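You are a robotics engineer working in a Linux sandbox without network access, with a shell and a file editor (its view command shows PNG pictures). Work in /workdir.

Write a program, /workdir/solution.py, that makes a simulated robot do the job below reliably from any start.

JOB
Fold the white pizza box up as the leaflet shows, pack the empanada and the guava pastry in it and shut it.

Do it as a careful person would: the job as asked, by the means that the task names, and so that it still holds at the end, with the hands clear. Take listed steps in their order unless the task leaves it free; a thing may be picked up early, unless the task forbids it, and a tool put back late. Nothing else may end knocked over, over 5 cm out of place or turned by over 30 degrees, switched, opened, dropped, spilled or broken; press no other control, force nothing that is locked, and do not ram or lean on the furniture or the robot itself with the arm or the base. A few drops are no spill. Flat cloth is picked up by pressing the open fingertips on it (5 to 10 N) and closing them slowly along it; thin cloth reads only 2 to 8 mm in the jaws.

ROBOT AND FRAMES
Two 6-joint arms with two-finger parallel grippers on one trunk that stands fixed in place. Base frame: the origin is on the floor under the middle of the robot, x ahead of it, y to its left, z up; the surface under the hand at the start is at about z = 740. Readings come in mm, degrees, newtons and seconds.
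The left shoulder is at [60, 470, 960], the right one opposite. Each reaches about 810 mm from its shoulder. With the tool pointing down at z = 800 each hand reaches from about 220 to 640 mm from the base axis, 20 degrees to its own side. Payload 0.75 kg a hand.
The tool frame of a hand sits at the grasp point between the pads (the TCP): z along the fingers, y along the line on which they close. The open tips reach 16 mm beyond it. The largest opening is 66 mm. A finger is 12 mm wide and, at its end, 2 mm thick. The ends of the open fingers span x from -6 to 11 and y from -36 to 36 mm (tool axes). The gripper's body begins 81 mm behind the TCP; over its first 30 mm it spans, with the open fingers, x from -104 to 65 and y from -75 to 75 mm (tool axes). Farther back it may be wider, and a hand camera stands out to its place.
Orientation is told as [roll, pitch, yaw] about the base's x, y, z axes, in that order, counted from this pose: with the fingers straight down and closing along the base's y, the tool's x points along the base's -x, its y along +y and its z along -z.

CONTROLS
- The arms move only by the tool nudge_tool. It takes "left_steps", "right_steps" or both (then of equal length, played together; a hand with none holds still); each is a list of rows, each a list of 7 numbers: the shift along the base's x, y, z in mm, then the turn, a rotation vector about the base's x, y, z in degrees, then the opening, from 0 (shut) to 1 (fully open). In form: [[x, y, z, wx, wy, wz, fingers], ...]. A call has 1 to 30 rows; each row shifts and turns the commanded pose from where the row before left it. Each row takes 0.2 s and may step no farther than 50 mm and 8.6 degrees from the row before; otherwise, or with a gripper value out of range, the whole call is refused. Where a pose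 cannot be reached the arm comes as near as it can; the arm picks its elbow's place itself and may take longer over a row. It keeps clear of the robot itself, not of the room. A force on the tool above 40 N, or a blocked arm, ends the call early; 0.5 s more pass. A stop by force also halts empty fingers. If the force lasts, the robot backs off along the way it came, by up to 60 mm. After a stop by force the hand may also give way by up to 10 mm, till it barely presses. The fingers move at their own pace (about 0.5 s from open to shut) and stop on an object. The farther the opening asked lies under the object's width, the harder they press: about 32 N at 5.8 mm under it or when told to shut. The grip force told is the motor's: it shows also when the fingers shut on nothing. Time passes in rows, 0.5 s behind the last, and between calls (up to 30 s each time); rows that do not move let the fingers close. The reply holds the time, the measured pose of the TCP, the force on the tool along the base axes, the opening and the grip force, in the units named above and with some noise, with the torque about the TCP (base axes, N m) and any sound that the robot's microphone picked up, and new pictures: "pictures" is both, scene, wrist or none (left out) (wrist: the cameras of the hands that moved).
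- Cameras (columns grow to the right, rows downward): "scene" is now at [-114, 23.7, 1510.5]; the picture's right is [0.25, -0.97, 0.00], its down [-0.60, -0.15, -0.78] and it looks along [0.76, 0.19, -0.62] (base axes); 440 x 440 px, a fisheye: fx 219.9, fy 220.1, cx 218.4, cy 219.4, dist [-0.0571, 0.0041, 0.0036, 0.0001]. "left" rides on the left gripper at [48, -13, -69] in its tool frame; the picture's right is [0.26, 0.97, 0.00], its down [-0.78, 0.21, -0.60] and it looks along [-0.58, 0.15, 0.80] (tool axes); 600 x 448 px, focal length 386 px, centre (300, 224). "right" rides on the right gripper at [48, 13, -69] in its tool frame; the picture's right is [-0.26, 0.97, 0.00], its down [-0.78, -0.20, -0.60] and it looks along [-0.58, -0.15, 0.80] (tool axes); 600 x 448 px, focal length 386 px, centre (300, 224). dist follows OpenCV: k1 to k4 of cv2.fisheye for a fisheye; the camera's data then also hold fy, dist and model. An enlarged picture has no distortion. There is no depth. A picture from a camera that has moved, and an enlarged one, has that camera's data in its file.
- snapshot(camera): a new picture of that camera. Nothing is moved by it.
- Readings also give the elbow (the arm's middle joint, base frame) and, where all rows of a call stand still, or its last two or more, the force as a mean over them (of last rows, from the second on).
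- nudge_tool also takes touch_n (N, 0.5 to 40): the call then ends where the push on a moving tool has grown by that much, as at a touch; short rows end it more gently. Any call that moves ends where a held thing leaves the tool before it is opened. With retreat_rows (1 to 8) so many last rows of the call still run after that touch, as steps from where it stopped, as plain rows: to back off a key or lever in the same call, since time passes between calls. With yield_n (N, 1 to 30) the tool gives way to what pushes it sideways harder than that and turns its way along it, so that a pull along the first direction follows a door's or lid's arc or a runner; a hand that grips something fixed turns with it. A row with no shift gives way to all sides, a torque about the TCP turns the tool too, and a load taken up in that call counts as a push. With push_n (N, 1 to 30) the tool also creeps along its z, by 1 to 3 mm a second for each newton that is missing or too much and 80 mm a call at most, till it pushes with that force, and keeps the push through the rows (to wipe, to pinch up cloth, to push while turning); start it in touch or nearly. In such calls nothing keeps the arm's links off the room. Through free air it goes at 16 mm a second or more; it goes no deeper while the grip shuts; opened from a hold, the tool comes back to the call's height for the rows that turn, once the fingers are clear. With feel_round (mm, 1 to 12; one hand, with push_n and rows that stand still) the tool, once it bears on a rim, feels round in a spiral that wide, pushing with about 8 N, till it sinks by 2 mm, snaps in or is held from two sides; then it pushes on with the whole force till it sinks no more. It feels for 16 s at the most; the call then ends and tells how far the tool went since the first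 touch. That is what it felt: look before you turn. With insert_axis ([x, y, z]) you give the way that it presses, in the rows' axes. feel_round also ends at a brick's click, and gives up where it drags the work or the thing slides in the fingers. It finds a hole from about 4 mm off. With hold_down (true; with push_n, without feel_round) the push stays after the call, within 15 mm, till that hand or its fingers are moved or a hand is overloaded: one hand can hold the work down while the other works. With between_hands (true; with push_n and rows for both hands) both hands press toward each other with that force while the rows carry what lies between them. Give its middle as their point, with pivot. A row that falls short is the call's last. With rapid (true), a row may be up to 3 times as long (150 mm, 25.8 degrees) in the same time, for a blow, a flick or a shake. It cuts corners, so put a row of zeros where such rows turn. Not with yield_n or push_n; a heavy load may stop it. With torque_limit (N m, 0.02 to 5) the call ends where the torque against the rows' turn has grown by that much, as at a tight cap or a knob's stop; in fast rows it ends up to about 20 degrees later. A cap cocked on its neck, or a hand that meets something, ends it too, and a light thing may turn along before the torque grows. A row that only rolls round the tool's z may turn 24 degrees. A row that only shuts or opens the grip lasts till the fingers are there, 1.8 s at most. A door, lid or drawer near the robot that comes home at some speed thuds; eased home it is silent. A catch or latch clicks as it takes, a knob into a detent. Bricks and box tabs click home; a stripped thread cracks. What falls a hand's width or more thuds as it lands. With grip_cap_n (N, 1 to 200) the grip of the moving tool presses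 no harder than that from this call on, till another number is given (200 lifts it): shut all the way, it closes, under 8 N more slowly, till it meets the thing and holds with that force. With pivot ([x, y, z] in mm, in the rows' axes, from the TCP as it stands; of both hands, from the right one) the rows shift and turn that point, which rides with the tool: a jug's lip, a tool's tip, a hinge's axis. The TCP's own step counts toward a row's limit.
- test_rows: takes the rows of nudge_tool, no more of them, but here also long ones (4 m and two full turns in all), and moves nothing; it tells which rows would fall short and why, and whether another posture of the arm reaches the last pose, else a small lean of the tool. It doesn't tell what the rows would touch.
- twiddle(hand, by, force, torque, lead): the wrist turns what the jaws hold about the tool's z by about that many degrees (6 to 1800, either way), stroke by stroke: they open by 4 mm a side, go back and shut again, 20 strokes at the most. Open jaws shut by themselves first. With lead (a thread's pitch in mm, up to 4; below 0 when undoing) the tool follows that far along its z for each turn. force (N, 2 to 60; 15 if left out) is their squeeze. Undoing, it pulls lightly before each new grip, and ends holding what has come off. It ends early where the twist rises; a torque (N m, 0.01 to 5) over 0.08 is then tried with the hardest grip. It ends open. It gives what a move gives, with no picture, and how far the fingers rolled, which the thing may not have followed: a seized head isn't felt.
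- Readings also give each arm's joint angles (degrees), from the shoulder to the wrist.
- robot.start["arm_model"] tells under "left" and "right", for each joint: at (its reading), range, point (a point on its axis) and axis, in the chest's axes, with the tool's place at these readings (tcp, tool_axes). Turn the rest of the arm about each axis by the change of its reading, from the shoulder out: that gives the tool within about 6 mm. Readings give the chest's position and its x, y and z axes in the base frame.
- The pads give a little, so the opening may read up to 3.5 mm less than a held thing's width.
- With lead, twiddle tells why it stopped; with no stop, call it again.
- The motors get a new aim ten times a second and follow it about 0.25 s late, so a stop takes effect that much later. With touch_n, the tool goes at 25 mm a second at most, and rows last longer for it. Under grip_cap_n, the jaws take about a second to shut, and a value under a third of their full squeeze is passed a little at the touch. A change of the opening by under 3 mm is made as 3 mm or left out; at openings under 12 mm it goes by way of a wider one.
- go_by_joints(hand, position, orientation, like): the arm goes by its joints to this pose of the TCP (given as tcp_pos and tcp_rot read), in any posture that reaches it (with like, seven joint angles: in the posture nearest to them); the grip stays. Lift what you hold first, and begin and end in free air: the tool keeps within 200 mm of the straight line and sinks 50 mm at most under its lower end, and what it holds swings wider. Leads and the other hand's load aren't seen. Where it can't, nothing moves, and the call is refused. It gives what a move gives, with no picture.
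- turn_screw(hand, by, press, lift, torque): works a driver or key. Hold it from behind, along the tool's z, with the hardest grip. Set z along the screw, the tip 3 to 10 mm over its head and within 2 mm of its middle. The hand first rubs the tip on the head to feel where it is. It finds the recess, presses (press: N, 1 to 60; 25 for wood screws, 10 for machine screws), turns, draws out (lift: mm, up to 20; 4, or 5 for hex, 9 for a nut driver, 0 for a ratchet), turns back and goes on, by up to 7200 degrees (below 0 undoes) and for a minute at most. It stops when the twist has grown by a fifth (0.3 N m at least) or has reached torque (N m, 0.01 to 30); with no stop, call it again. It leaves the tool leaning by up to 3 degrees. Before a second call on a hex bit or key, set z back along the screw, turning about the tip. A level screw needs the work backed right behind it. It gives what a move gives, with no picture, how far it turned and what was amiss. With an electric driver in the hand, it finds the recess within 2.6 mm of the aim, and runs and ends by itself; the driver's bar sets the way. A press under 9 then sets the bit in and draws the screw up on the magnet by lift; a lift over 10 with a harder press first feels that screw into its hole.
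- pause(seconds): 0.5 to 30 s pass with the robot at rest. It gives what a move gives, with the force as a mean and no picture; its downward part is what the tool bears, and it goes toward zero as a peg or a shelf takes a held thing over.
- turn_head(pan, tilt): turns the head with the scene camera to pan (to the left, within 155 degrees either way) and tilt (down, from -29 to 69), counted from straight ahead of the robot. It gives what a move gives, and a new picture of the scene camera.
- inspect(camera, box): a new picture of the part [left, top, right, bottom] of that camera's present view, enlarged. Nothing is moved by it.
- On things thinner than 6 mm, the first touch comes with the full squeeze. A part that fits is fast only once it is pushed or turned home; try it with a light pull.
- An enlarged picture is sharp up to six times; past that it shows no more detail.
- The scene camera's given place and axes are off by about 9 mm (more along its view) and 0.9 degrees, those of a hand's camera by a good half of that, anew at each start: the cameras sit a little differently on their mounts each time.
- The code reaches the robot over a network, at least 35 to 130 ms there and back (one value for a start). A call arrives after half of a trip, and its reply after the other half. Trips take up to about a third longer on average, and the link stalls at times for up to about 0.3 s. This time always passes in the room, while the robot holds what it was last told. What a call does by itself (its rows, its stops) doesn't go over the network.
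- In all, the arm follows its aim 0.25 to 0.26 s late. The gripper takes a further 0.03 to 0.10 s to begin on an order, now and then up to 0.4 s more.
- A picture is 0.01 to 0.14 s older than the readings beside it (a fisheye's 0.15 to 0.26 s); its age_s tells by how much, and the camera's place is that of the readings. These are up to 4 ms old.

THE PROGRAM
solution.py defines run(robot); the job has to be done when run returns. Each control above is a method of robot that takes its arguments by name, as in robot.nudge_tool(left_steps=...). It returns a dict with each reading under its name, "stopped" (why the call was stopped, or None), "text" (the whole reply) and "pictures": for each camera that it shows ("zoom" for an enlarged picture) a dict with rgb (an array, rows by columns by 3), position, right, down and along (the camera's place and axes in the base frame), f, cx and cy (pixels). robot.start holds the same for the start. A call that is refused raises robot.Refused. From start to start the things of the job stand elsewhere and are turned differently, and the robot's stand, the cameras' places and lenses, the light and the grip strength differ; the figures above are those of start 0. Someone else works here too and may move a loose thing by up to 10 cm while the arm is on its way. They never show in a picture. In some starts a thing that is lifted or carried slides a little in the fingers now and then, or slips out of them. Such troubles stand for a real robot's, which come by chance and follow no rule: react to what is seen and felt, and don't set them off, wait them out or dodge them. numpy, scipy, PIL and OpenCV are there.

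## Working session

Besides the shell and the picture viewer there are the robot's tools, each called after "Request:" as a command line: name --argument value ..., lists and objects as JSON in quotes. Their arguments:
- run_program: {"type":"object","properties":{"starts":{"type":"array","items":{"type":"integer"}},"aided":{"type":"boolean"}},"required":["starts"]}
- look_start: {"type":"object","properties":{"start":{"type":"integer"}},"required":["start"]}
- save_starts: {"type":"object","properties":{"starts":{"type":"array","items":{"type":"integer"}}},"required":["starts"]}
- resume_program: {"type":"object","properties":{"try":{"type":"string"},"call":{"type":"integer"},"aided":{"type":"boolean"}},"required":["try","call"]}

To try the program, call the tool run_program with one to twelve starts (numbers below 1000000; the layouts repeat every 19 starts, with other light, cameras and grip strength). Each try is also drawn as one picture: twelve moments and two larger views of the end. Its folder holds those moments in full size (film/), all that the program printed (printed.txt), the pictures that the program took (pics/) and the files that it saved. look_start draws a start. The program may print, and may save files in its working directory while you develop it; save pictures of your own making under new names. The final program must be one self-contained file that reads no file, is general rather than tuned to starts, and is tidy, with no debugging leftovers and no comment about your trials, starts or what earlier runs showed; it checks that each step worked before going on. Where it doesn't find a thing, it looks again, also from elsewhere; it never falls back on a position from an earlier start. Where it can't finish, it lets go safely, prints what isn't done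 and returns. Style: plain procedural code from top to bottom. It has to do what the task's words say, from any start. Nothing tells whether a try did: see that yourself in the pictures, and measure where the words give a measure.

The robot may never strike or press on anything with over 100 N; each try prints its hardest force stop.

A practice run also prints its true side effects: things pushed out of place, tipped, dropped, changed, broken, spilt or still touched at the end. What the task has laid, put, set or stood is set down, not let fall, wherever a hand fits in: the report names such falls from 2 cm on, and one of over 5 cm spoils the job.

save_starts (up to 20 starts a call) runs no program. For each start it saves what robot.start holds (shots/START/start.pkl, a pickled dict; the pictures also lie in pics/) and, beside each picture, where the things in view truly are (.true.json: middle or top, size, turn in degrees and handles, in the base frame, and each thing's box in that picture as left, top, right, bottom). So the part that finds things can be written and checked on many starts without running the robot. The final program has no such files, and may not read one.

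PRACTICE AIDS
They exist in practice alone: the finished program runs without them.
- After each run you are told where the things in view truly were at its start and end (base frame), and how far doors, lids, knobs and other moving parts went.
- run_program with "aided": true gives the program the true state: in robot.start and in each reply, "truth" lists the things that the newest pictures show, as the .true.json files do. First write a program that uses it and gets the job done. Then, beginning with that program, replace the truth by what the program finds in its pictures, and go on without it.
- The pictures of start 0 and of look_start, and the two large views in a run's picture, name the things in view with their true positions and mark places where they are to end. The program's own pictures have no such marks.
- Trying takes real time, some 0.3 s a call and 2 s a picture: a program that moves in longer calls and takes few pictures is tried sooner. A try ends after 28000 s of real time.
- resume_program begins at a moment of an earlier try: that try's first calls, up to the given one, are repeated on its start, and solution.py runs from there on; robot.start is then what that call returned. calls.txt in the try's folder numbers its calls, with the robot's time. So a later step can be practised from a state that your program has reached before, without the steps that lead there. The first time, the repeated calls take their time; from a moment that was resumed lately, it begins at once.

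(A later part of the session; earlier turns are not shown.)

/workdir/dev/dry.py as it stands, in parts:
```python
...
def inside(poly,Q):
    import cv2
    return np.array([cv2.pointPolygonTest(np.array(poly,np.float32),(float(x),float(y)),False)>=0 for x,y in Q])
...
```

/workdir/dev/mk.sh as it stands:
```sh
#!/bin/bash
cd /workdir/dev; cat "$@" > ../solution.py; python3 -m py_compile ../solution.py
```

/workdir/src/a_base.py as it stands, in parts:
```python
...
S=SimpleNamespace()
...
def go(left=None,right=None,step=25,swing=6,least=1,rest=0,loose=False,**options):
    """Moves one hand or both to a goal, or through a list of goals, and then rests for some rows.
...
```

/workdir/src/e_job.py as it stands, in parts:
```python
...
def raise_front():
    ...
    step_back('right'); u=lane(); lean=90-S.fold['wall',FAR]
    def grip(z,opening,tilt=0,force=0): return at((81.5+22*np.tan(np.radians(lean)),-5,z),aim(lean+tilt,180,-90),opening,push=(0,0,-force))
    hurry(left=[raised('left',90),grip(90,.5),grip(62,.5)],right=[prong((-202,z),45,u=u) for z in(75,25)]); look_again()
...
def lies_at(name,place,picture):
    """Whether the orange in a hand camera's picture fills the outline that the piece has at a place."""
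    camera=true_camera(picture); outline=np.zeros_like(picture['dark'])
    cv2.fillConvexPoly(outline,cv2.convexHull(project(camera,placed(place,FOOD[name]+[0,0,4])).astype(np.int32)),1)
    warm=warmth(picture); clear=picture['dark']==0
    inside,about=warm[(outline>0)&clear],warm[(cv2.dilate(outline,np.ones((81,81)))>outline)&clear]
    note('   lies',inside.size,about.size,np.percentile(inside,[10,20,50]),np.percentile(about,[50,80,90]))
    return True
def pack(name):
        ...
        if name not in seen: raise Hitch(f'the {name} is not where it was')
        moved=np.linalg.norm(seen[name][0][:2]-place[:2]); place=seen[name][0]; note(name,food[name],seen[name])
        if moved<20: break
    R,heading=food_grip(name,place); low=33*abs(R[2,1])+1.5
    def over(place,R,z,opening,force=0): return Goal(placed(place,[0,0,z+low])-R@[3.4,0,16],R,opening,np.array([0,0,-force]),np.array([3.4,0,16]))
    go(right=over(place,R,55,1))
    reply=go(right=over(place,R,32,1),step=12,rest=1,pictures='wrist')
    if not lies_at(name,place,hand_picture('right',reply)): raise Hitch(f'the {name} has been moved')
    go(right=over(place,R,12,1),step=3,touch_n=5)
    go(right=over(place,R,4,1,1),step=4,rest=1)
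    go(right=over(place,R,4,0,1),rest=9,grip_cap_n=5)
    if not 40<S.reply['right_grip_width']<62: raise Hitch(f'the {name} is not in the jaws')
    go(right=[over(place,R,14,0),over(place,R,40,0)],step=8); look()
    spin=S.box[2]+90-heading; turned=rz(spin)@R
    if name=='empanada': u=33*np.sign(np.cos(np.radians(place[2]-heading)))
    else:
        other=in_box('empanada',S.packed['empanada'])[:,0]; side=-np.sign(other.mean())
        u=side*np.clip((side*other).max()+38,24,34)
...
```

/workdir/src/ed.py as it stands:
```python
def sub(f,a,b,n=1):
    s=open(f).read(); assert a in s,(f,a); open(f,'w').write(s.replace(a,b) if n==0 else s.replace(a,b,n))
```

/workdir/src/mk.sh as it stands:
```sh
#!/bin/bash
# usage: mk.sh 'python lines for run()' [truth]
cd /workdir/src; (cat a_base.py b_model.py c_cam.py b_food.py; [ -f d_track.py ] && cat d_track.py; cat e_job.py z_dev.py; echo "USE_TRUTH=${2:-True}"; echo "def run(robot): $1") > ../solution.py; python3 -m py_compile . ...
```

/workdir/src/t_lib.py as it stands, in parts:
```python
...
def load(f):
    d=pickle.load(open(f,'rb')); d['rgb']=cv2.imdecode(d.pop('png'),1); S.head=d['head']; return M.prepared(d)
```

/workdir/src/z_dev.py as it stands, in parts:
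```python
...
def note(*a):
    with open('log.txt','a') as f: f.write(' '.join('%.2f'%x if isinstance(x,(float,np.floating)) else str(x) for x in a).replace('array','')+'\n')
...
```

```bash
cd /workdir/src; sed -i 's/np.tan(np.radians(lean)),-5,z)/np.tan(np.radians(lean)),5,z)/' e_job.py; ./mk.sh "dev_run(robot,7,8,3)" False; ls ../runs | tail -14; cat ../dev/l.sh; cat ../dev/h.sh
```

```text
083_start12
083_start15
083_start4
083_start9
084_start0
084_start12
084_start15
084_start18
084_start5
084_start9
085_start0
086_start15
087_start0
088_start9
#!/bin/bash
# l.sh run [first stage] [last stage]
r=/workdir/runs/$1; [ -d $r ] || r=$(ls -d /workdir/runs/${1}* | tail -1); echo $r; a=${2:-0}; b=$((${3:-98}+1))
awk -v a=$a -v b=$b '/^== [0-9]/{on=($2>=a&&$2<b)} /^== END/{on=1} on' $r/log.txt | sed -z 's/\n     >/ >/g' | sed 's/ cpu .*[0-9]:[0-9][0-9]//; s/(the readings are from.*//; s/,741,/,/; s/,742,/,/; s/,0)/)/g' | awk '!(/let_go:/ && !/>/) && !/^   score/ && !/^   text/' | cut -c1-${W:-170}; tail -5 $r/printed.txt
#!/bin/bash
# summary of a run: retries, hitches, tracker errors
for d in /workdir/runs/$1_start*; do echo "--- $(basename $d)"; python3 - $d <<'P'
import sys,re
L=open(sys.argv[1]+'/log.txt').read().split('\n'); st=''; sc=[]; errs=[]
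for l in L:
    if l.startswith('=='): st=' '.join(l.split()[1:2])+'@'+(re.search(r'call (\d+)',l) or [0,'?'])[1]; last=l
    if 'score' in l: sc.append(float(l.split()[-1]))
    if l.startswith(('RETRY','HITCH','FAILED','CRASH','PRINT')): print('  ',st,l[:170])
    if 'look' in l and 'err' in l:
        e=[float(x) for x in re.search(r'\[(.*?)\]',l)[1].split()]; errs.append(e)
        if max(map(abs,e[:2]))>4 or abs(e[2])>1.3 or any(abs(int(a)-int(b))>8 for a,b in re.findall(r'=(-?\d+)\((-?\d+)\)',l)): print('  ',st,l.strip()[:150])
print('  ',last,'| min score',sorted(sc)[:3])
P
done
```

Request:
resume_program --try "084_start15" --call 102 --aided true

```text
start 15: the program ran to its end; ended at 299 s after 28 calls; force stops 0; side effects: takeout is still touched; picture: runs/089_start15/film.png
truly, at the start (base frame, mm): white pizza box middle [330.0, 35.0, 741.0], turned 24.0 degrees; empanada middle [485.0, -207.0, 755.0], turned -171.0 degrees; white pizza box inside top [330.0, 37.0, 743.0], turned 24.0 degrees; guava pastry middle [491.0, -307.0, 755.0], turned 179.0 degrees; white pizza box back wall middle [286.0, 137.0, 741.0], turned to -0.0 degrees (shut 90.0, open 0.0); white pizza box left side middle [233.0, -7.0, 741.0], turned to 0.0 degrees (shut 90.0, open 0.0); white pizza box right side middle [427.0, 78.0, 741.0], turned to -0.0 degrees (shut 90.0, open 0.0); white pizza box right back ear middle [383.0, 179.0, 741.0], turned to 0.0 degrees (shut 90.0, open 0.0); white pizza box inner wall middle [396.0, -116.0, 741.0], turned to -0.0 degrees (shut 90.0, open 0.0); white pizza box front wall middle [375.0, -66.0, 741.0], turned to -0.0 degrees (shut 90.0, open 0.0); white pizza box left front ear middle [278.0, -110.0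, 741.0], turned to -0.0 degrees (shut 90.0, open 0.0); small baking sheet middle [488.0, -257.0, 744.0], turned -177.0 degrees; white pizza box lid middle [244.0, 234.0, 741.0], turned to -0.0 degrees (shut 90.0, open 0.0); white pizza box wall top middle [385.0, -91.0, 741.0], turned to -0.0 degrees (shut 90.0, open 0.0); white pizza box right front ear middle [472.0, -26.0, 741.0], turned to -0.0 degrees (shut 90.0, open 0.0); white pizza box right lid wing middle [330.0, 275.0, 741.0], turned to 0.0 degrees (shut 90.0, open 0.0)
truly, at the end (base frame, mm): white pizza box middle [343.0, 149.0, 741.0], turned -3.0 degrees; empanada middle [485.0, -207.0, 755.0], turned -171.0 degrees; white pizza box inside top [343.0, 151.0, 743.0], turned -3.0 degrees; guava pastry middle [491.0, -307.0, 755.0], turned 179.0 degrees; white pizza box back wall middle [349.0, 260.0, 741.0], turned to 0.2 degrees (shut 90.0, open 0.0); white pizza box right back ear middle [411.0, 244.0, 768.0], turned to 55.0 degrees (shut 90.0, open 0.0); white pizza box left back ear middle [287.0, 250.0, 767.0], turned to 55.7 degrees (shut 90.0, open 0.0); white pizza box right side middle [428.0, 144.0, 765.0], turned to 81.4 degrees (shut 90.0, open 0.0); white pizza box left side middle [259.0, 153.0, 766.0], turned to 86.0 degrees (shut 90.0, open 0.0); white pizza box left front ear middle [284.0, 67.0, 767.0], turned to 85.7 degrees (shut 90.0, open 0.0); white pizza box right front ear middle [394.0, 60.0, 770.0], turned to 84.0 degrees (shut 90.0, open 0.0); white pizza box front wall middle [337.0, 44.0, 757.0], turned to 41.1 degrees (shut 90.0, open 0.0); white pizza box lid middle [354.0, 365.0, 742.0], turned to -0.2 degrees (shut 90.0, open 0.0); white pizza box wall top middle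 [336.0, 26.0, 777.0], turned to 49.7 degrees (shut 90.0, open 0.0); white pizza box inner wall middle [336.0, 27.0, 804.0], turned to 1.3 degrees (shut 90.0, open 0.0); white pizza box right lid wing middle [450.0, 363.0, 742.0], turned to 0.4 degrees (shut 90.0, open 0.0)
truly, parts that move: white pizza box back wall turns from 90 (shut) to 0 (open) degrees: -0 at the start, -0.2 to 0.2 on the way, 0.2 at the end; white pizza box left side turns from 90 (shut) to 0 (open) degrees: 0 at the start, 0 to 87.5 on the way, 86 at the end; white pizza box right side turns from 90 (shut) to 0 (open) degrees: -0 at the start, -0 to 84.2 on the way, 81.4 at the end; white pizza box right back ear turns from 90 (shut) to 0 (open) degrees: 0 at the start, 0 to 55.1 on the way, 55 at the end; white pizza box inner wall turns from 90 (shut) to 0 (open) degrees: -0 at the start, -0 to 8.4 on the way, 1.3 at the end; white pizza box front wall turns from 90 (shut) to 0 (open) degrees: -0 at the start, -0.2 to 83.9 on the way, 41.1 at the end; white pizza box left front ear turns from 90 (shut) to 0 (open) degrees: -0 at the start, -0 to 88.8 on the way, 85.7 at the end; white pizza box lid turns from 90 (shut) to 0 (open) degrees: -0 at the start, -0.2 to -0 on the way, -0.2 at the end
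```

```bash
cd /workdir; dev/l.sh 089_start15; cd src;  ./mk.sh "dev_run(robot,17,17,3)" False
```

```text
/workdir/runs/089_start15
== 7 raise the front wall call 102 t 239.30
103 raise_front:3 r -5,-519,157 e 1,0,3 F 7,4,-1 w0/24 > box=(342,144,-2)
105 raise_front:5 l 79,9,57 e -5,4,-5 F -10,7,2 w33/0
105 raise_front:5 r 1,-202,26 e 1,0,1 F -5,-3,4 w66/0
   look look_again:2 err [-0.7 -0.3  0.1]
107 raise_front:6 l 82,7,18 e -3,2,-4 F -6,5,4 w33/0
107 raise_front:6 r 1,-202,7 e 1,-0,0 F 1,3,3 w66/0
108 raise_front:7 l 83,6,19 e -1,1,-3 F -2,3,-7 w2/30 > RS=82
109 raise_front:9 l 83,6,42 e -2,1,-4 F -9,5,-2 w2/30 > RS=72 box=(340,144,757,-2,7)
110 raise_front:10 r -0,-169,5 e -0,-1,-2 F -6,-9,4 w66/0 > box=(341,146,757,-2,7)
111 raise_front:11 l 85,10,18 e 1,5,-4 F -8,9,12 w2/30
111 raise_front:11 r 1,-137,27 e 1,-3,-3 F -5,-10,3 w66/0 > RS=83 FW=23 WT=8 IW=7 box=(343,149,-3,1)
112 raise_front:12 r 2,-88,54 e 2,4,8 F -6,-11,8 w66/0 > LFE=89 RFE=88 FW=81 WT=2 IW=1
113 raise_front:13 r 1,-215,112 e 1,0,2 F 6,8,-5 w66/0 > LFE=86 RFE=84 FW=39
114 raise_front:14 l 81,9,19 e -3,4,-5 F -1,0,-5 w33/0
115 raise_front:15 l -38,298,177 e 1,-1,1 F 10,-1,-1 w33/0
115 raise_front:15 r -3,-548,157 e 1,0,3 F 8,4,-3 w66/0
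   seen [346.  150.9  -2.5] FW=38 LS=87 LBE=58 LFE=85 RS=84 RBE=56 RFE=85
   look raise_front:15 err [ 0.6 -0.1  0.1]
== 8 crease its ridge call 116 t 264.60
117 pin:4 l -2,42,2 e -2,0,-1 F -3,1,20 w0/23
   look look_again:2 err [ 0.5 -0.   0.1]
119 crease_ridge:7 r 1,-175,82 e 1,-1,2 F -4,-6,3 w40/0
120 crease_ridge:7 r 1,-125,33 e 1,1,1 F -4,-6,3 w40/0
121 crease_ridge:8 r 1,-127,32 e 1,-0,-1 F 6,7,0 w2/30 > FW=37 WT=4 IW=3
122 crease_ridge:11 r 1,-135,4 e 1,-1,-1 F -7,-14,6 w2/30 > FW=-0 WT=88 IW=8
124 crease_ridge:13 r 2,-127,30 e 2,-2,-3 F -7,-13,2 w2/30 > FW=31 WT=50 IW=1
125 crease_ridge:14 r -0,-126,31 e -0,0,-1 F 9,15,-4 w33/0 > FW=22
126 crease_ridge:15 r 0,-130,6 e 0,-0,1 F -4,-7,4 w66/0
127 crease_ridge:16 r 0,-90,48 e 0,2,4 F -7,-12,4 w66/0 > LFE=89 RFE=88 FW=84
128 crease_ridge:17 r 1,-179,76 e 1,1,3 F 5,7,-5 w66/0 > LFE=86 RFE=84 FW=41
129 crease_ridge:18 r 5,-555,157 e 1,-1,3 F 8,3,-3 w66/0
   seen [345.3 150.6  -2.8] FW=40 WT=25 LS=86 LBE=58 LFE=85 RS=82 RBE=56 RFE=86
   look crease_ridge:18 err [-0.   0.  -0.1]
== END call 130 t 299.00 02:00:34
```

Request:
resume_program --try "084_start0" --call 245 --aided true

```text
start 0: the program ran to its end; ended at 601 s after 44 calls; force stops 0; side effects: none; picture: runs/090_start0/film.png
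truly, at the start (base frame, mm): white pizza box middle [483.0, 73.0, 741.0], turned -9.0 degrees; empanada middle [377.0, -240.0, 755.0], turned -78.0 degrees; white pizza box inside top [484.0, 75.0, 743.0], turned -9.0 degrees; guava pastry middle [477.0, -230.0, 755.0], turned -88.0 degrees; white pizza box left side middle [379.0, 90.0, 741.0], turned to 0.0 degrees (shut 90.0, open 0.0); white pizza box left back ear middle [397.0, 199.0, 741.0], turned to 0.0 degrees (shut 90.0, open 0.0); small baking sheet middle [427.0, -235.0, 744.0], turned -84.0 degrees; white pizza box left front ear middle [361.0, -21.0, 741.0], turned to -0.0 degrees (shut 90.0, open 0.0); white pizza box back wall middle [501.0, 183.0, 741.0], turned to -0.0 degrees (shut 90.0, open 0.0); white pizza box front wall middle [466.0, -36.0, 741.0], turned to -0.0 degrees (shut 90.0, open 0.0); white pizza box left lid wing middle [425.0, 305.0, 741.0], turned to 0.0 degrees (shut 90.0, open 0.0); white pizza box inner wall middle [457.0, -90.0, 741.0], turned to 0.0 degrees (shut 90.0, open 0.0); white pizza box wall top middle [461.0, -63.0, 741.0], turned to -0.0 degrees (shut 90.0, open 0.0); white pizza box lid middle [518.0, 287.0, 741.0], turned to 0.0 degrees (shut 90.0, open 0.0); white pizza box right side middle [588.0, 56.0, 741.0], turned to 0.0 degrees (shut 90.0, open 0.0); white pizza box right back ear middle [605.0, 165.0, 741.0], turned to 0.0 degrees (shut 90.0, open 0.0)
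truly, at the end (base frame, mm): white pizza box middle [335.0, 79.0, 741.0], turned -2.0 degrees; empanada middle [407.0, -246.0, 755.0], turned -75.0 degrees; white pizza box inside top [335.0, 80.0, 743.0], turned -2.0 degrees; guava pastry middle [477.0, -230.0, 755.0], turned -88.0 degrees; white pizza box lid flap middle [345.0, 354.0, 843.0], turned to 72.4 degrees (shut 90.0, open 0.0); small baking sheet middle [427.0, -235.0, 744.0], turned -84.0 degrees; white pizza box left lid wing middle [264.0, 282.0, 805.0], turned to 86.8 degrees (shut 90.0, open 0.0); white pizza box lid middle [342.0, 285.0, 787.0], turned to 18.1 degrees (shut 90.0, open 0.0); white pizza box right lid wing middle [420.0, 277.0, 805.0], turned to 88.3 degrees (shut 90.0, open 0.0); sauce lid middle [480.0, 652.0, 754.0], turned -90.0 degrees; carrier lid middle [305.0, 710.0, 748.0], turned -90.0 degrees; drying board middle [485.0, 690.0, 751.0], turned -90.0 degrees; pot divider middle [535.0, 690.0, 766.0], turned -90.0 degrees; sauce tub middle [480.0, 728.0, 763.0], turned -90.0 degrees; white pizza box wall top middle [333.0, -5.0, 790.0], turned to 80.3 degrees (shut 90.0, open 0.0); white pizza box front wall middle [332.0, -8.0, 766.0], turned to 89.5 degrees (shut 90.0, open 0.0)
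truly, parts that move: white pizza box left side turns from 90 (shut) to 0 (open) degrees: 0 at the start, 0 to 90.3 on the way, 89.3 at the end; white pizza box left back ear turns from 90 (shut) to 0 (open) degrees: 0 at the start, 0 to 143.8 on the way, 84.8 at the end; white pizza box left front ear turns from 90 (shut) to 0 (open) degrees: -0 at the start, -0 to 96.3 on the way, 89.6 at the end; white pizza box back wall turns from 90 (shut) to 0 (open) degrees: -0 at the start, -0 to 72.6 on the way, 9.2 at the end; white pizza box front wall turns from 90 (shut) to 0 (open) degrees: -0 at the start, -0.1 to 90.5 on the way, 89.5 at the end; white pizza box left lid wing turns from 90 (shut) to 0 (open) degrees: 0 at the start, 0 to 146.5 on the way, 86.8 at the end; white pizza box inner wall turns from 90 (shut) to 0 (open) degrees: 0 at the start, -1.4 to 111 on the way, 98.7 at the end; white pizza box wall top turns from 90 (shut) to 0 (open) degrees: -0 at the start, -0 to 97.8 on the way, 80.3 at the end
```

```bash
cd /workdir; dev/l.sh 090_start0
```

```text
/workdir/runs/090_start0
== 17 pack the empanada call 245 t 537.20
247 pack:10 r 84,-395,127 e -1,-1,-2 F -9,-2,1 w66/0
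empanada [ 375.4 -233.5  284.6] (([ 378.3, -236.3,  284.2]), 0.8966974478645776)
248 pack:17 r 56,-316,56 e -2,-2,-2 F -8,-4,2 w66/0 > emp=(407,-246,755,-75)
249 pack:18 r 55,-316,33 e -2,-1,-3 F 3,1,4 w66/0
   lies 38093 29050 [-0.3 -0.3 -0.1] [-0.1  0.8  1. ]
250 pack:20 r 54,-316,29 e 0,0,0 F 3,2,-2 w66/0
HITCH pack the empanada pack:20 stopped in row 3 (right hand): the force on the tool changed by as much as was asked; the commanded pose now lies on the row's line, as fa
RETRY pack the empanada
   seen [330.9  80.   -1.8] FW=90 WT=90 BW=9 LID=19 FLAP=73 LS=90 LBE=86 LFE=90 LW=89 RS=90 RBE=95 RFE=90 RW=90
   look dev_run:10 err [ 1.5 -0.7  0.2]
262 pack:10 r 118,-398,129 e 0,-1,-1 F -10,-2,-0 w66/0
empanada [ 405.3 -238.8  286.8] (([ 407.9, -242.6,  286.9]), 0.951637148460811)
263 pack:17 r 86,-321,58 e -0,-1,0 F 3,-0,4 w66/0
264 pack:18 r 86,-320,34 e -0,-0,-1 F 2,1,4 w66/0
   lies 37207 28544 [0.6 0.7 1. ] [-0.2 -0.2 -0.1]
265 pack:20 r 84,-322,29 e 0,0,0 F -3,-2,-0 w66/0
HITCH pack the empanada pack:20 stopped in row 3 (right hand): the force on the tool changed by as much as was asked; the commanded pose now lies on the row's line, as fa
RETRY pack the empanada
   seen [330.9  80.   -1.8] FW=90 WT=90 BW=9 LID=19 FLAP=73 LS=90 LBE=87 LFE=90 LW=90 RS=90 RBE=95 RFE=90 RW=90
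   look dev_run:10 err [ 1.5 -0.7  0.2]
277 pack:10 r 117,-397,129 e -0,0,-1 F -10,-1,0 w66/0
empanada [ 405.3 -238.8  286.8] (([ 407.7, -242.6,  286.8]), 0.9421938405041738)
278 pack:17 r 86,-321,58 e -1,-1,-1 F 2,1,4 w66/0
279 pack:18 r 86,-320,34 e -1,0,-1 F 2,1,4 w66/0
   lies 37226 28620 [0.6 0.7 1. ] [-0.2 -0.2 -0.1]
280 pack:20 r 85,-320,31 e 0,0,0 F -0,-0,-1 w66/0
HITCH pack the empanada pack:20 stopped in row 2 (right hand): the force on the tool changed by as much as was asked; the commanded pose now lies on the row's line, as fa
FAILED pack the empanada
```

```bash
cd /workdir/src; cat t_lib.py; cat > /tmp/v.py <<'E'
import sys; sys.path.insert(0,'/workdir/src')
from t_lib import *
import cv2,numpy as np
ims=[load(f'/workdir/runs/090_start0/right_{n}.pkl')['rgb'][...,::-1] for n in (249,264)]
cv2.imwrite('/workdir/pics/m.png',np.hstack(ims))
E
python3 /tmp/v.py
```

```text
import sys,numpy as np,importlib.util,pickle,glob,cv2,os,time
spec=importlib.util.spec_from_file_location('sol','/workdir/solution.py'); M=importlib.util.module_from_spec(spec); spec.loader.exec_module(M)
S=M.S; M.note=lambda *a:None
def load(f):
    d=pickle.load(open(f,'rb')); d['rgb']=cv2.imdecode(d.pop('png'),1); S.head=d['head']; return M.prepared(d)
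```

View /workdir/pics/m.png

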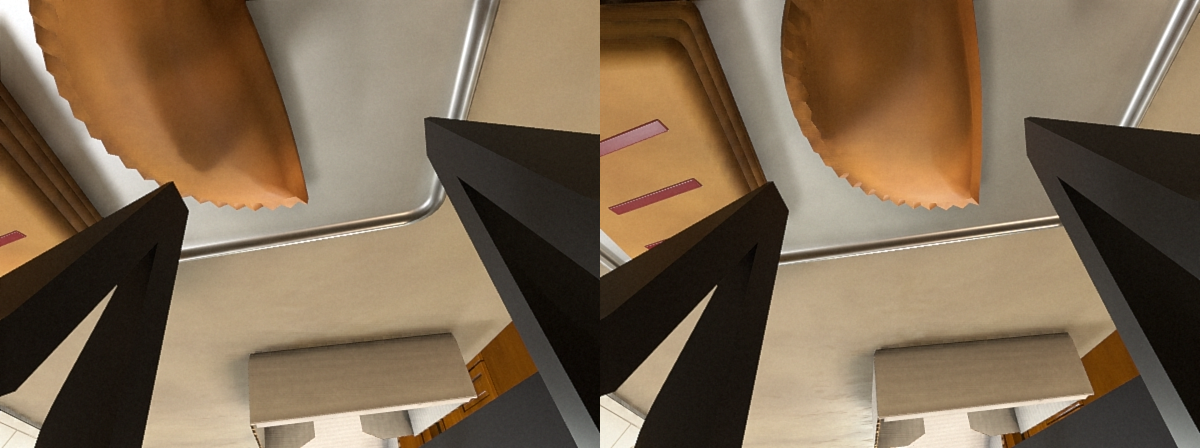

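```bash
cd /workdir/src; cat > /tmp/x.py <<'E'
from ed import sub
sub('e_job.py',"""    note('   lies',inside.size,about.size,np.percentile(inside,[10,20,50]),np.percentile(about,[50,80,90]))
    return True""","""    level=np.percentile(about,30)+.4; note('   lies',(inside>level).mean(),(about>level).mean())
    return (inside>level).mean()-(about>level).mean()>.65-.15*S.attempt""")
sub('e_job.py',"""    go(right=over(place,R,12,1),step=3,touch_n=5)
    go(right=over(place,R,4,1,1),step=4,rest=1)""","""    go(right=[over(place,R,12,1),over(place,R,4,1,1)],step=5,rest=1)""")
E
PYTHONPATH=.:$PYTHONPATH python3 /tmp/x.py; ./mk.sh "dev_run(robot,17,19,3)" False; git -C /workdir status 2>&1 | head -1; mkdir -p /workdir/bak; cp -r /workdir/src /workdir/bak/src_0225
```

```text
bash: line 401: git: command not found
```

Request:
resume_program --try "084_start0" --call 245 --aided true

```text
start 0: the program ran to its end; ended at 656 s after 63 calls; force stops 0; side effects: none; picture: runs/091_start0/film.png
truly, at the start (base frame, mm): white pizza box middle [483.0, 73.0, 741.0], turned -9.0 degrees; empanada middle [377.0, -240.0, 755.0], turned -78.0 degrees; white pizza box inside top [484.0, 75.0, 743.0], turned -9.0 degrees; guava pastry middle [477.0, -230.0, 755.0], turned -88.0 degrees; white pizza box left side middle [379.0, 90.0, 741.0], turned to 0.0 degrees (shut 90.0, open 0.0); white pizza box left back ear middle [397.0, 199.0, 741.0], turned to 0.0 degrees (shut 90.0, open 0.0); small baking sheet middle [427.0, -235.0, 744.0], turned -84.0 degrees; white pizza box left front ear middle [361.0, -21.0, 741.0], turned to -0.0 degrees (shut 90.0, open 0.0); white pizza box back wall middle [501.0, 183.0, 741.0], turned to -0.0 degrees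 (shut 90.0, open 0.0); white pizza box front wall middle [466.0, -36.0, 741.0], turned to -0.0 degrees (shut 90.0, open 0.0); white pizza box left lid wing middle [425.0, 305.0, 741.0], turned to 0.0 degrees (shut 90.0, open 0.0); white pizza box inner wall middle [457.0, -90.0, 741.0], turned to 0.0 degrees (shut 90.0, open 0.0); white pizza box wall top middle [461.0, -63.0, 741.0], turned to -0.0 degrees (shut 90.0, open 0.0); white pizza box lid middle [518.0, 287.0, 741.0], turned to 0.0 degrees (shut 90.0, open 0.0); white pizza box right side middle [588.0, 56.0, 741.0], turned to 0.0 degrees (shut 90.0, open 0.0); white pizza box right back ear middle [605.0, 165.0, 741.0], turned to 0.0 degrees (shut 90.0, open 0.0)
truly, at the end (base frame, mm): white pizza box middle [339.0, 69.0, 741.0], turned -2.0 degrees; small baking sheet middle [427.0, -235.0, 744.0], turned -84.0 degrees; white pizza box back wall middle [342.0, 157.0, 766.0], turned to 87.6 degrees (shut 90.0, open 0.0); white pizza box left back ear middle [287.0, 155.0, 766.0], turned to 89.4 degrees (shut 90.0, open 0.0); white pizza box lid middle [339.0, 76.0, 789.0], turned to 92.7 degrees (shut 90.0, open 0.0); white pizza box left lid wing middle [261.0, 76.0, 770.0], turned to 87.8 degrees (shut 90.0, open 0.0); sauce lid middle [480.0, 652.0, 754.0], turned -90.0 degrees; white pizza box right lid wing middle [416.0, 71.0, 770.0], turned to 88.3 degrees (shut 90.0, open 0.0); white pizza box left side middle [257.0, 72.0, 766.0], turned to 89.6 degrees (shut 90.0, open 0.0); white pizza box right side middle [420.0, 67.0, 766.0], turned to 89.6 degrees (shut 90.0, open 0.0); white pizza box wall top middle [336.0, -14.0, 790.0], turned to 82.0 degrees (shut 90.0, open 0.0); white pizza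 box front wall middle [336.0, -17.0, 766.0], turned to 89.5 degrees (shut 90.0, open 0.0); carrier lid middle [305.0, 710.0, 748.0], turned -90.0 degrees; white pizza box inner wall middle [336.0, -10.0, 767.0], turned to 97.1 degrees (shut 90.0, open 0.0); white pizza box left front ear middle [284.0, -12.0, 766.0], turned to 89.6 degrees (shut 90.0, open 0.0); white pizza box lid flap middle [336.0, -6.0, 769.0], turned to 87.0 degrees (shut 90.0, open 0.0)
truly, parts that move: white pizza box left side turns from 90 (shut) to 0 (open) degrees: 0 at the start, 0 to 89.6 on the way, 89.6 at the end; white pizza box left back ear turns from 90 (shut) to 0 (open) degrees: 0 at the start, 0 to 90.1 on the way, 89.4 at the end; white pizza box left front ear turns from 90 (shut) to 0 (open) degrees: -0 at the start, -0 to 89.6 on the way, 89.6 at the end; white pizza box back wall turns from 90 (shut) to 0 (open) degrees: -0 at the start, -0 to 90.5 on the way, 87.6 at the end; white pizza box front wall turns from 90 (shut) to 0 (open) degrees: -0 at the start, -0 to 89.5 on the way, 89.5 at the end; white pizza box left lid wing turns from 90 (shut) to 0 (open) degrees: 0 at the start, 0 to 87.8 on the way, 87.8 at the end; white pizza box inner wall turns from 90 (shut) to 0 (open) degrees: 0 at the start, 0 to 98.7 on the way, 97.1 at the end; white pizza box wall top turns from 90 (shut) to 0 (open) degrees: -0 at the start, -0 to 82 on the way, 82 at the end
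```

```bash
cd /workdir; dev/l.sh 091_start0
```

```text
/workdir/runs/091_start0
== 17 pack the empanada call 245 t 537.20
247 pack:10 r 83,-396,127 e -1,-1,-2 F -10,-2,-0 w66/0
empanada [ 375.4 -233.5  284.6] (([ 378.3, -236.6,  284.2]), 0.9310850314914081)
248 pack:17 r 56,-316,57 e -1,-1,-1 F -8,-4,2 w66/0 > emp=(407,-246,755,-75)
249 pack:18 r 55,-315,33 e -2,-0,-2 F 3,1,4 w66/0
   lies 0.48 0.37
HITCH pack the empanada pack:18 the empanada has been moved
RETRY pack the empanada
   seen [330.9  80.   -1.8] FW=90 WT=90 BW=9 LID=19 FLAP=73 LS=90 LBE=87 LFE=90 LW=89 RS=90 RBE=95 RFE=90 RW=90
   look dev_run:10 err [ 1.5 -0.7  0.2]
260 pack:10 r 117,-398,129 e -1,-1,-1 F -10,-1,-0 w66/0
empanada [ 405.2 -238.8  286.7] (([ 407.8, -242.6,  286.9]), 0.9944701271613052)
261 pack:17 r 86,-320,58 e -0,-0,-0 F 2,0,4 w66/0
262 pack:18 r 86,-319,34 e -1,1,-2 F 3,1,4 w66/0
   lies 0.97 0.05
263 pack:20 r 86,-320,8 e -0,1,0 F -4,-2,7 w66/0
264 pack:21 r 86,-320,6 e -1,0,-1 F 1,1,2 w55/3
265 pack:23 r 86,-321,42 e -1,-1,-1 F -0,-0,-6 w55/3 > emp=(407,-246,790,-75)
   look pack:23 err [ 1.4 -0.8  0.2]
267 pack:31 r -35,0,61 e -2,-2,-4 F -6,-13,-0 w55/3 > emp=(303,79,811,-94)
268 pack:32 r -33,-0,4 e -0,-2,-2 F -1,-6,6 w55/3 > emp=(305,80,754,-94)
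269 pack:34 r -34,-1,3 e -1,-3,-4 F 3,6,-4 w62/0
270 pack:35 r -33,1,61 e -0,-1,-2 F -0,-0,-6 w62/0
271 pack:36 r 9,-449,155 e -0,1,1 F 8,4,-2 w62/0
   look pack:36 err [ 1.2 -0.4  0.1]
{'empanada': (([303.4,  80.3, 265.2]), 1.6005623254499142)}
== 18 pack the guava pastry call 273 t 583.40
275 pack:10 r 156,-387,129 e -1,-0,-1 F -10,-1,0 w66/0
pastry [ 470.6 -224.   272.6] (([ 475.5, -227. ,   93.1]), 0.39960871642889345)
276 pack:17 r 155,-302,56 e -0,-0,-0 F -9,-4,3 w66/0
277 pack:18 r 153,-302,32 e -2,0,-1 F 1,0,4 w66/0
   lies 0.98 0.02
278 pack:20 r 153,-302,3 e -2,-0,-2 F -4,-1,3 w66/0
279 pack:21 r 153,-303,3 e -2,-1,-2 F 1,2,1 w44/4 > pas=(475,-229,756,-87)
280 pack:23 r 154,-303,39 e -1,-1,-2 F -1,0,-7 w44/4 > pas=(476,-229,791,-88)
   look pack:23 err [ 1.3 -0.3  0.1]
282 pack:31 r 32,0,60 e -2,-2,-3 F -10,-16,0 w44/3 > pas=(370,79,813,-92)
283 pack:32 r 32,1,1 e -2,-1,-3 F -5,-6,5 w44/4 > pas=(370,80,754,-92)
284 pack:34 r 32,1,1 e -2,-1,-4 F 1,2,-4 w54/0 > box=(340,77,-1) emp=(308,78,754,-93)
285 pack:35 r 33,1,59 e -1,-1,-3 F -1,0,-5 w54/0
286 pack:36 r 10,-450,156 e -1,0,2 F 8,3,-2 w54/0
   look pack:36 err [ 1.  -0.4  0.4]
{'empanada': (([306.5,  79.6, 266.9]), 1.4386816228808235), 'pastry': (([366.4,  81.2,  87.6]), 0.3778791912743353)}
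== 19 shut the lid call 288 t 611.30
289 shut_lid:18 l -1,276,40 e -1,1,-0 F 5,2,4 w0/26
289 shut_lid:18 r -1,-98,59 e -1,-1,1 F -6,-5,2 w16/0
290 shut_lid:19 r -3,-73,44 e -3,2,-2 F -4,-2,10 w17/4 > IW=98 LID=19
   look look_again:2 err [ 1.5 -0.3  0.3]
292 shut_lid:21 l -1,89,39 e -1,-1,1 F -3,5,-7 w66/0
292 shut_lid:21 r -4,-74,42 e -4,1,-4 F 3,3,12 w17/8 > LBE=89 BW=86 LID=41 box=(339,76,743,-1,1) emp=(307,77,756,-93,1) pas=(371,78,756,-92,1)
293 shut_lid:22 l -3,42,78 e -3,-1,-1 F -2,4,-6 w66/0
293 shut_lid:22 r -4,-74,41 e -4,1,-5 F 1,-2,11 w17/8 > BW=90 WT=82 LID=56
294 shut_lid:23 l -2,41,80 e -2,-1,1 F -2,1,-5 w66/0
294 shut_lid:23 r -4,-75,41 e -4,0,-5 F -3,1,9 w17/9
295 shut_lid:24 r -1,-75,49 e -1,0,1 F 7,7,-7 w30/0 > BW=87 box=(339,73,-1) emp=(307,76,754,-93) pas=(371,77,754,-92)
296 shut_lid:25 r -0,-148,92 e -0,2,2 F 7,7,-5 w0/23
   seen [334.9  76.1  -0.8] FW=90 WT=90 BW=87 LID=57 FLAP=69 LS=90 LBE=85 LFE=90 LW=86 RS=90 RBE=95 RFE=90 RW=90
   look shut_lid:26 err [1.1 1.2 0.7]
298 shut_lid:28 r -1,-76,153 e -1,-1,-0 F -7,-7,2 w0/23 > pas=(371,75,754,-93)
299 shut_lid:29 l -2,37,76 e -2,-2,1 F -0,4,-5 w66/1
299 shut_lid:29 r -1,-68,103 e -1,0,1 F 1,-1,4 w0/23 > BW=85 LID=66 FLAP=95 box=(339,67,-2) emp=(307,70,754,-94) pas=(371,71,754,-93)
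300 shut_lid:31 l -2,26,57 e -2,-2,-2 F -3,4,5 w66/0
300 shut_lid:31 r 1,-78,58 e 1,-1,-1 F 1,1,3 w0/23 > RBE=89 BW=87 LID=87 FLAP=91 box=(339,69,-2) emp=(307,72,754,-94) pas=(370,73,754,-93)
301 shut_lid:35 l -3,28,53 e -3,1,-5 F -3,1,4 w66/0
301 shut_lid:35 r -0,-124,102 e -0,1,2 F 6,7,-6 w0/23 > LID=90
302 shut_lid:36 l -4,26,48 e -4,0,-4 F -6,7,15 w66/1 > RBE=94 BW=90 LID=92 FLAP=88
304 shut_lid:38 l -2,25,66 e -2,-0,0 F -2,0,-6 w66/0 > RBE=91 BW=88
305 shut_lid:39 l -4,266,197 e 0,-0,2 F 10,-1,-0 w66/0
305 shut_lid:39 r -3,-445,157 e -1,1,3 F 8,4,-0 w0/23
   seen [333.8  71.6  -1.5] FW=90 WT=90 BW=88 LID=92 FLAP=81 LS=90 LBE=82 LFE=90 LW=79 RS=90 RBE=95 RFE=90 RW=90
   look is_shut:4 err [0.7 0.2 0.4] LBE=82(89) LW=79(88)
== END call 308 t 655.80 02:27:10
```

```bash
cd /workdir/src; ./mk.sh "dev_run(robot,None,19,4)" False
```

```text
(no output)
```

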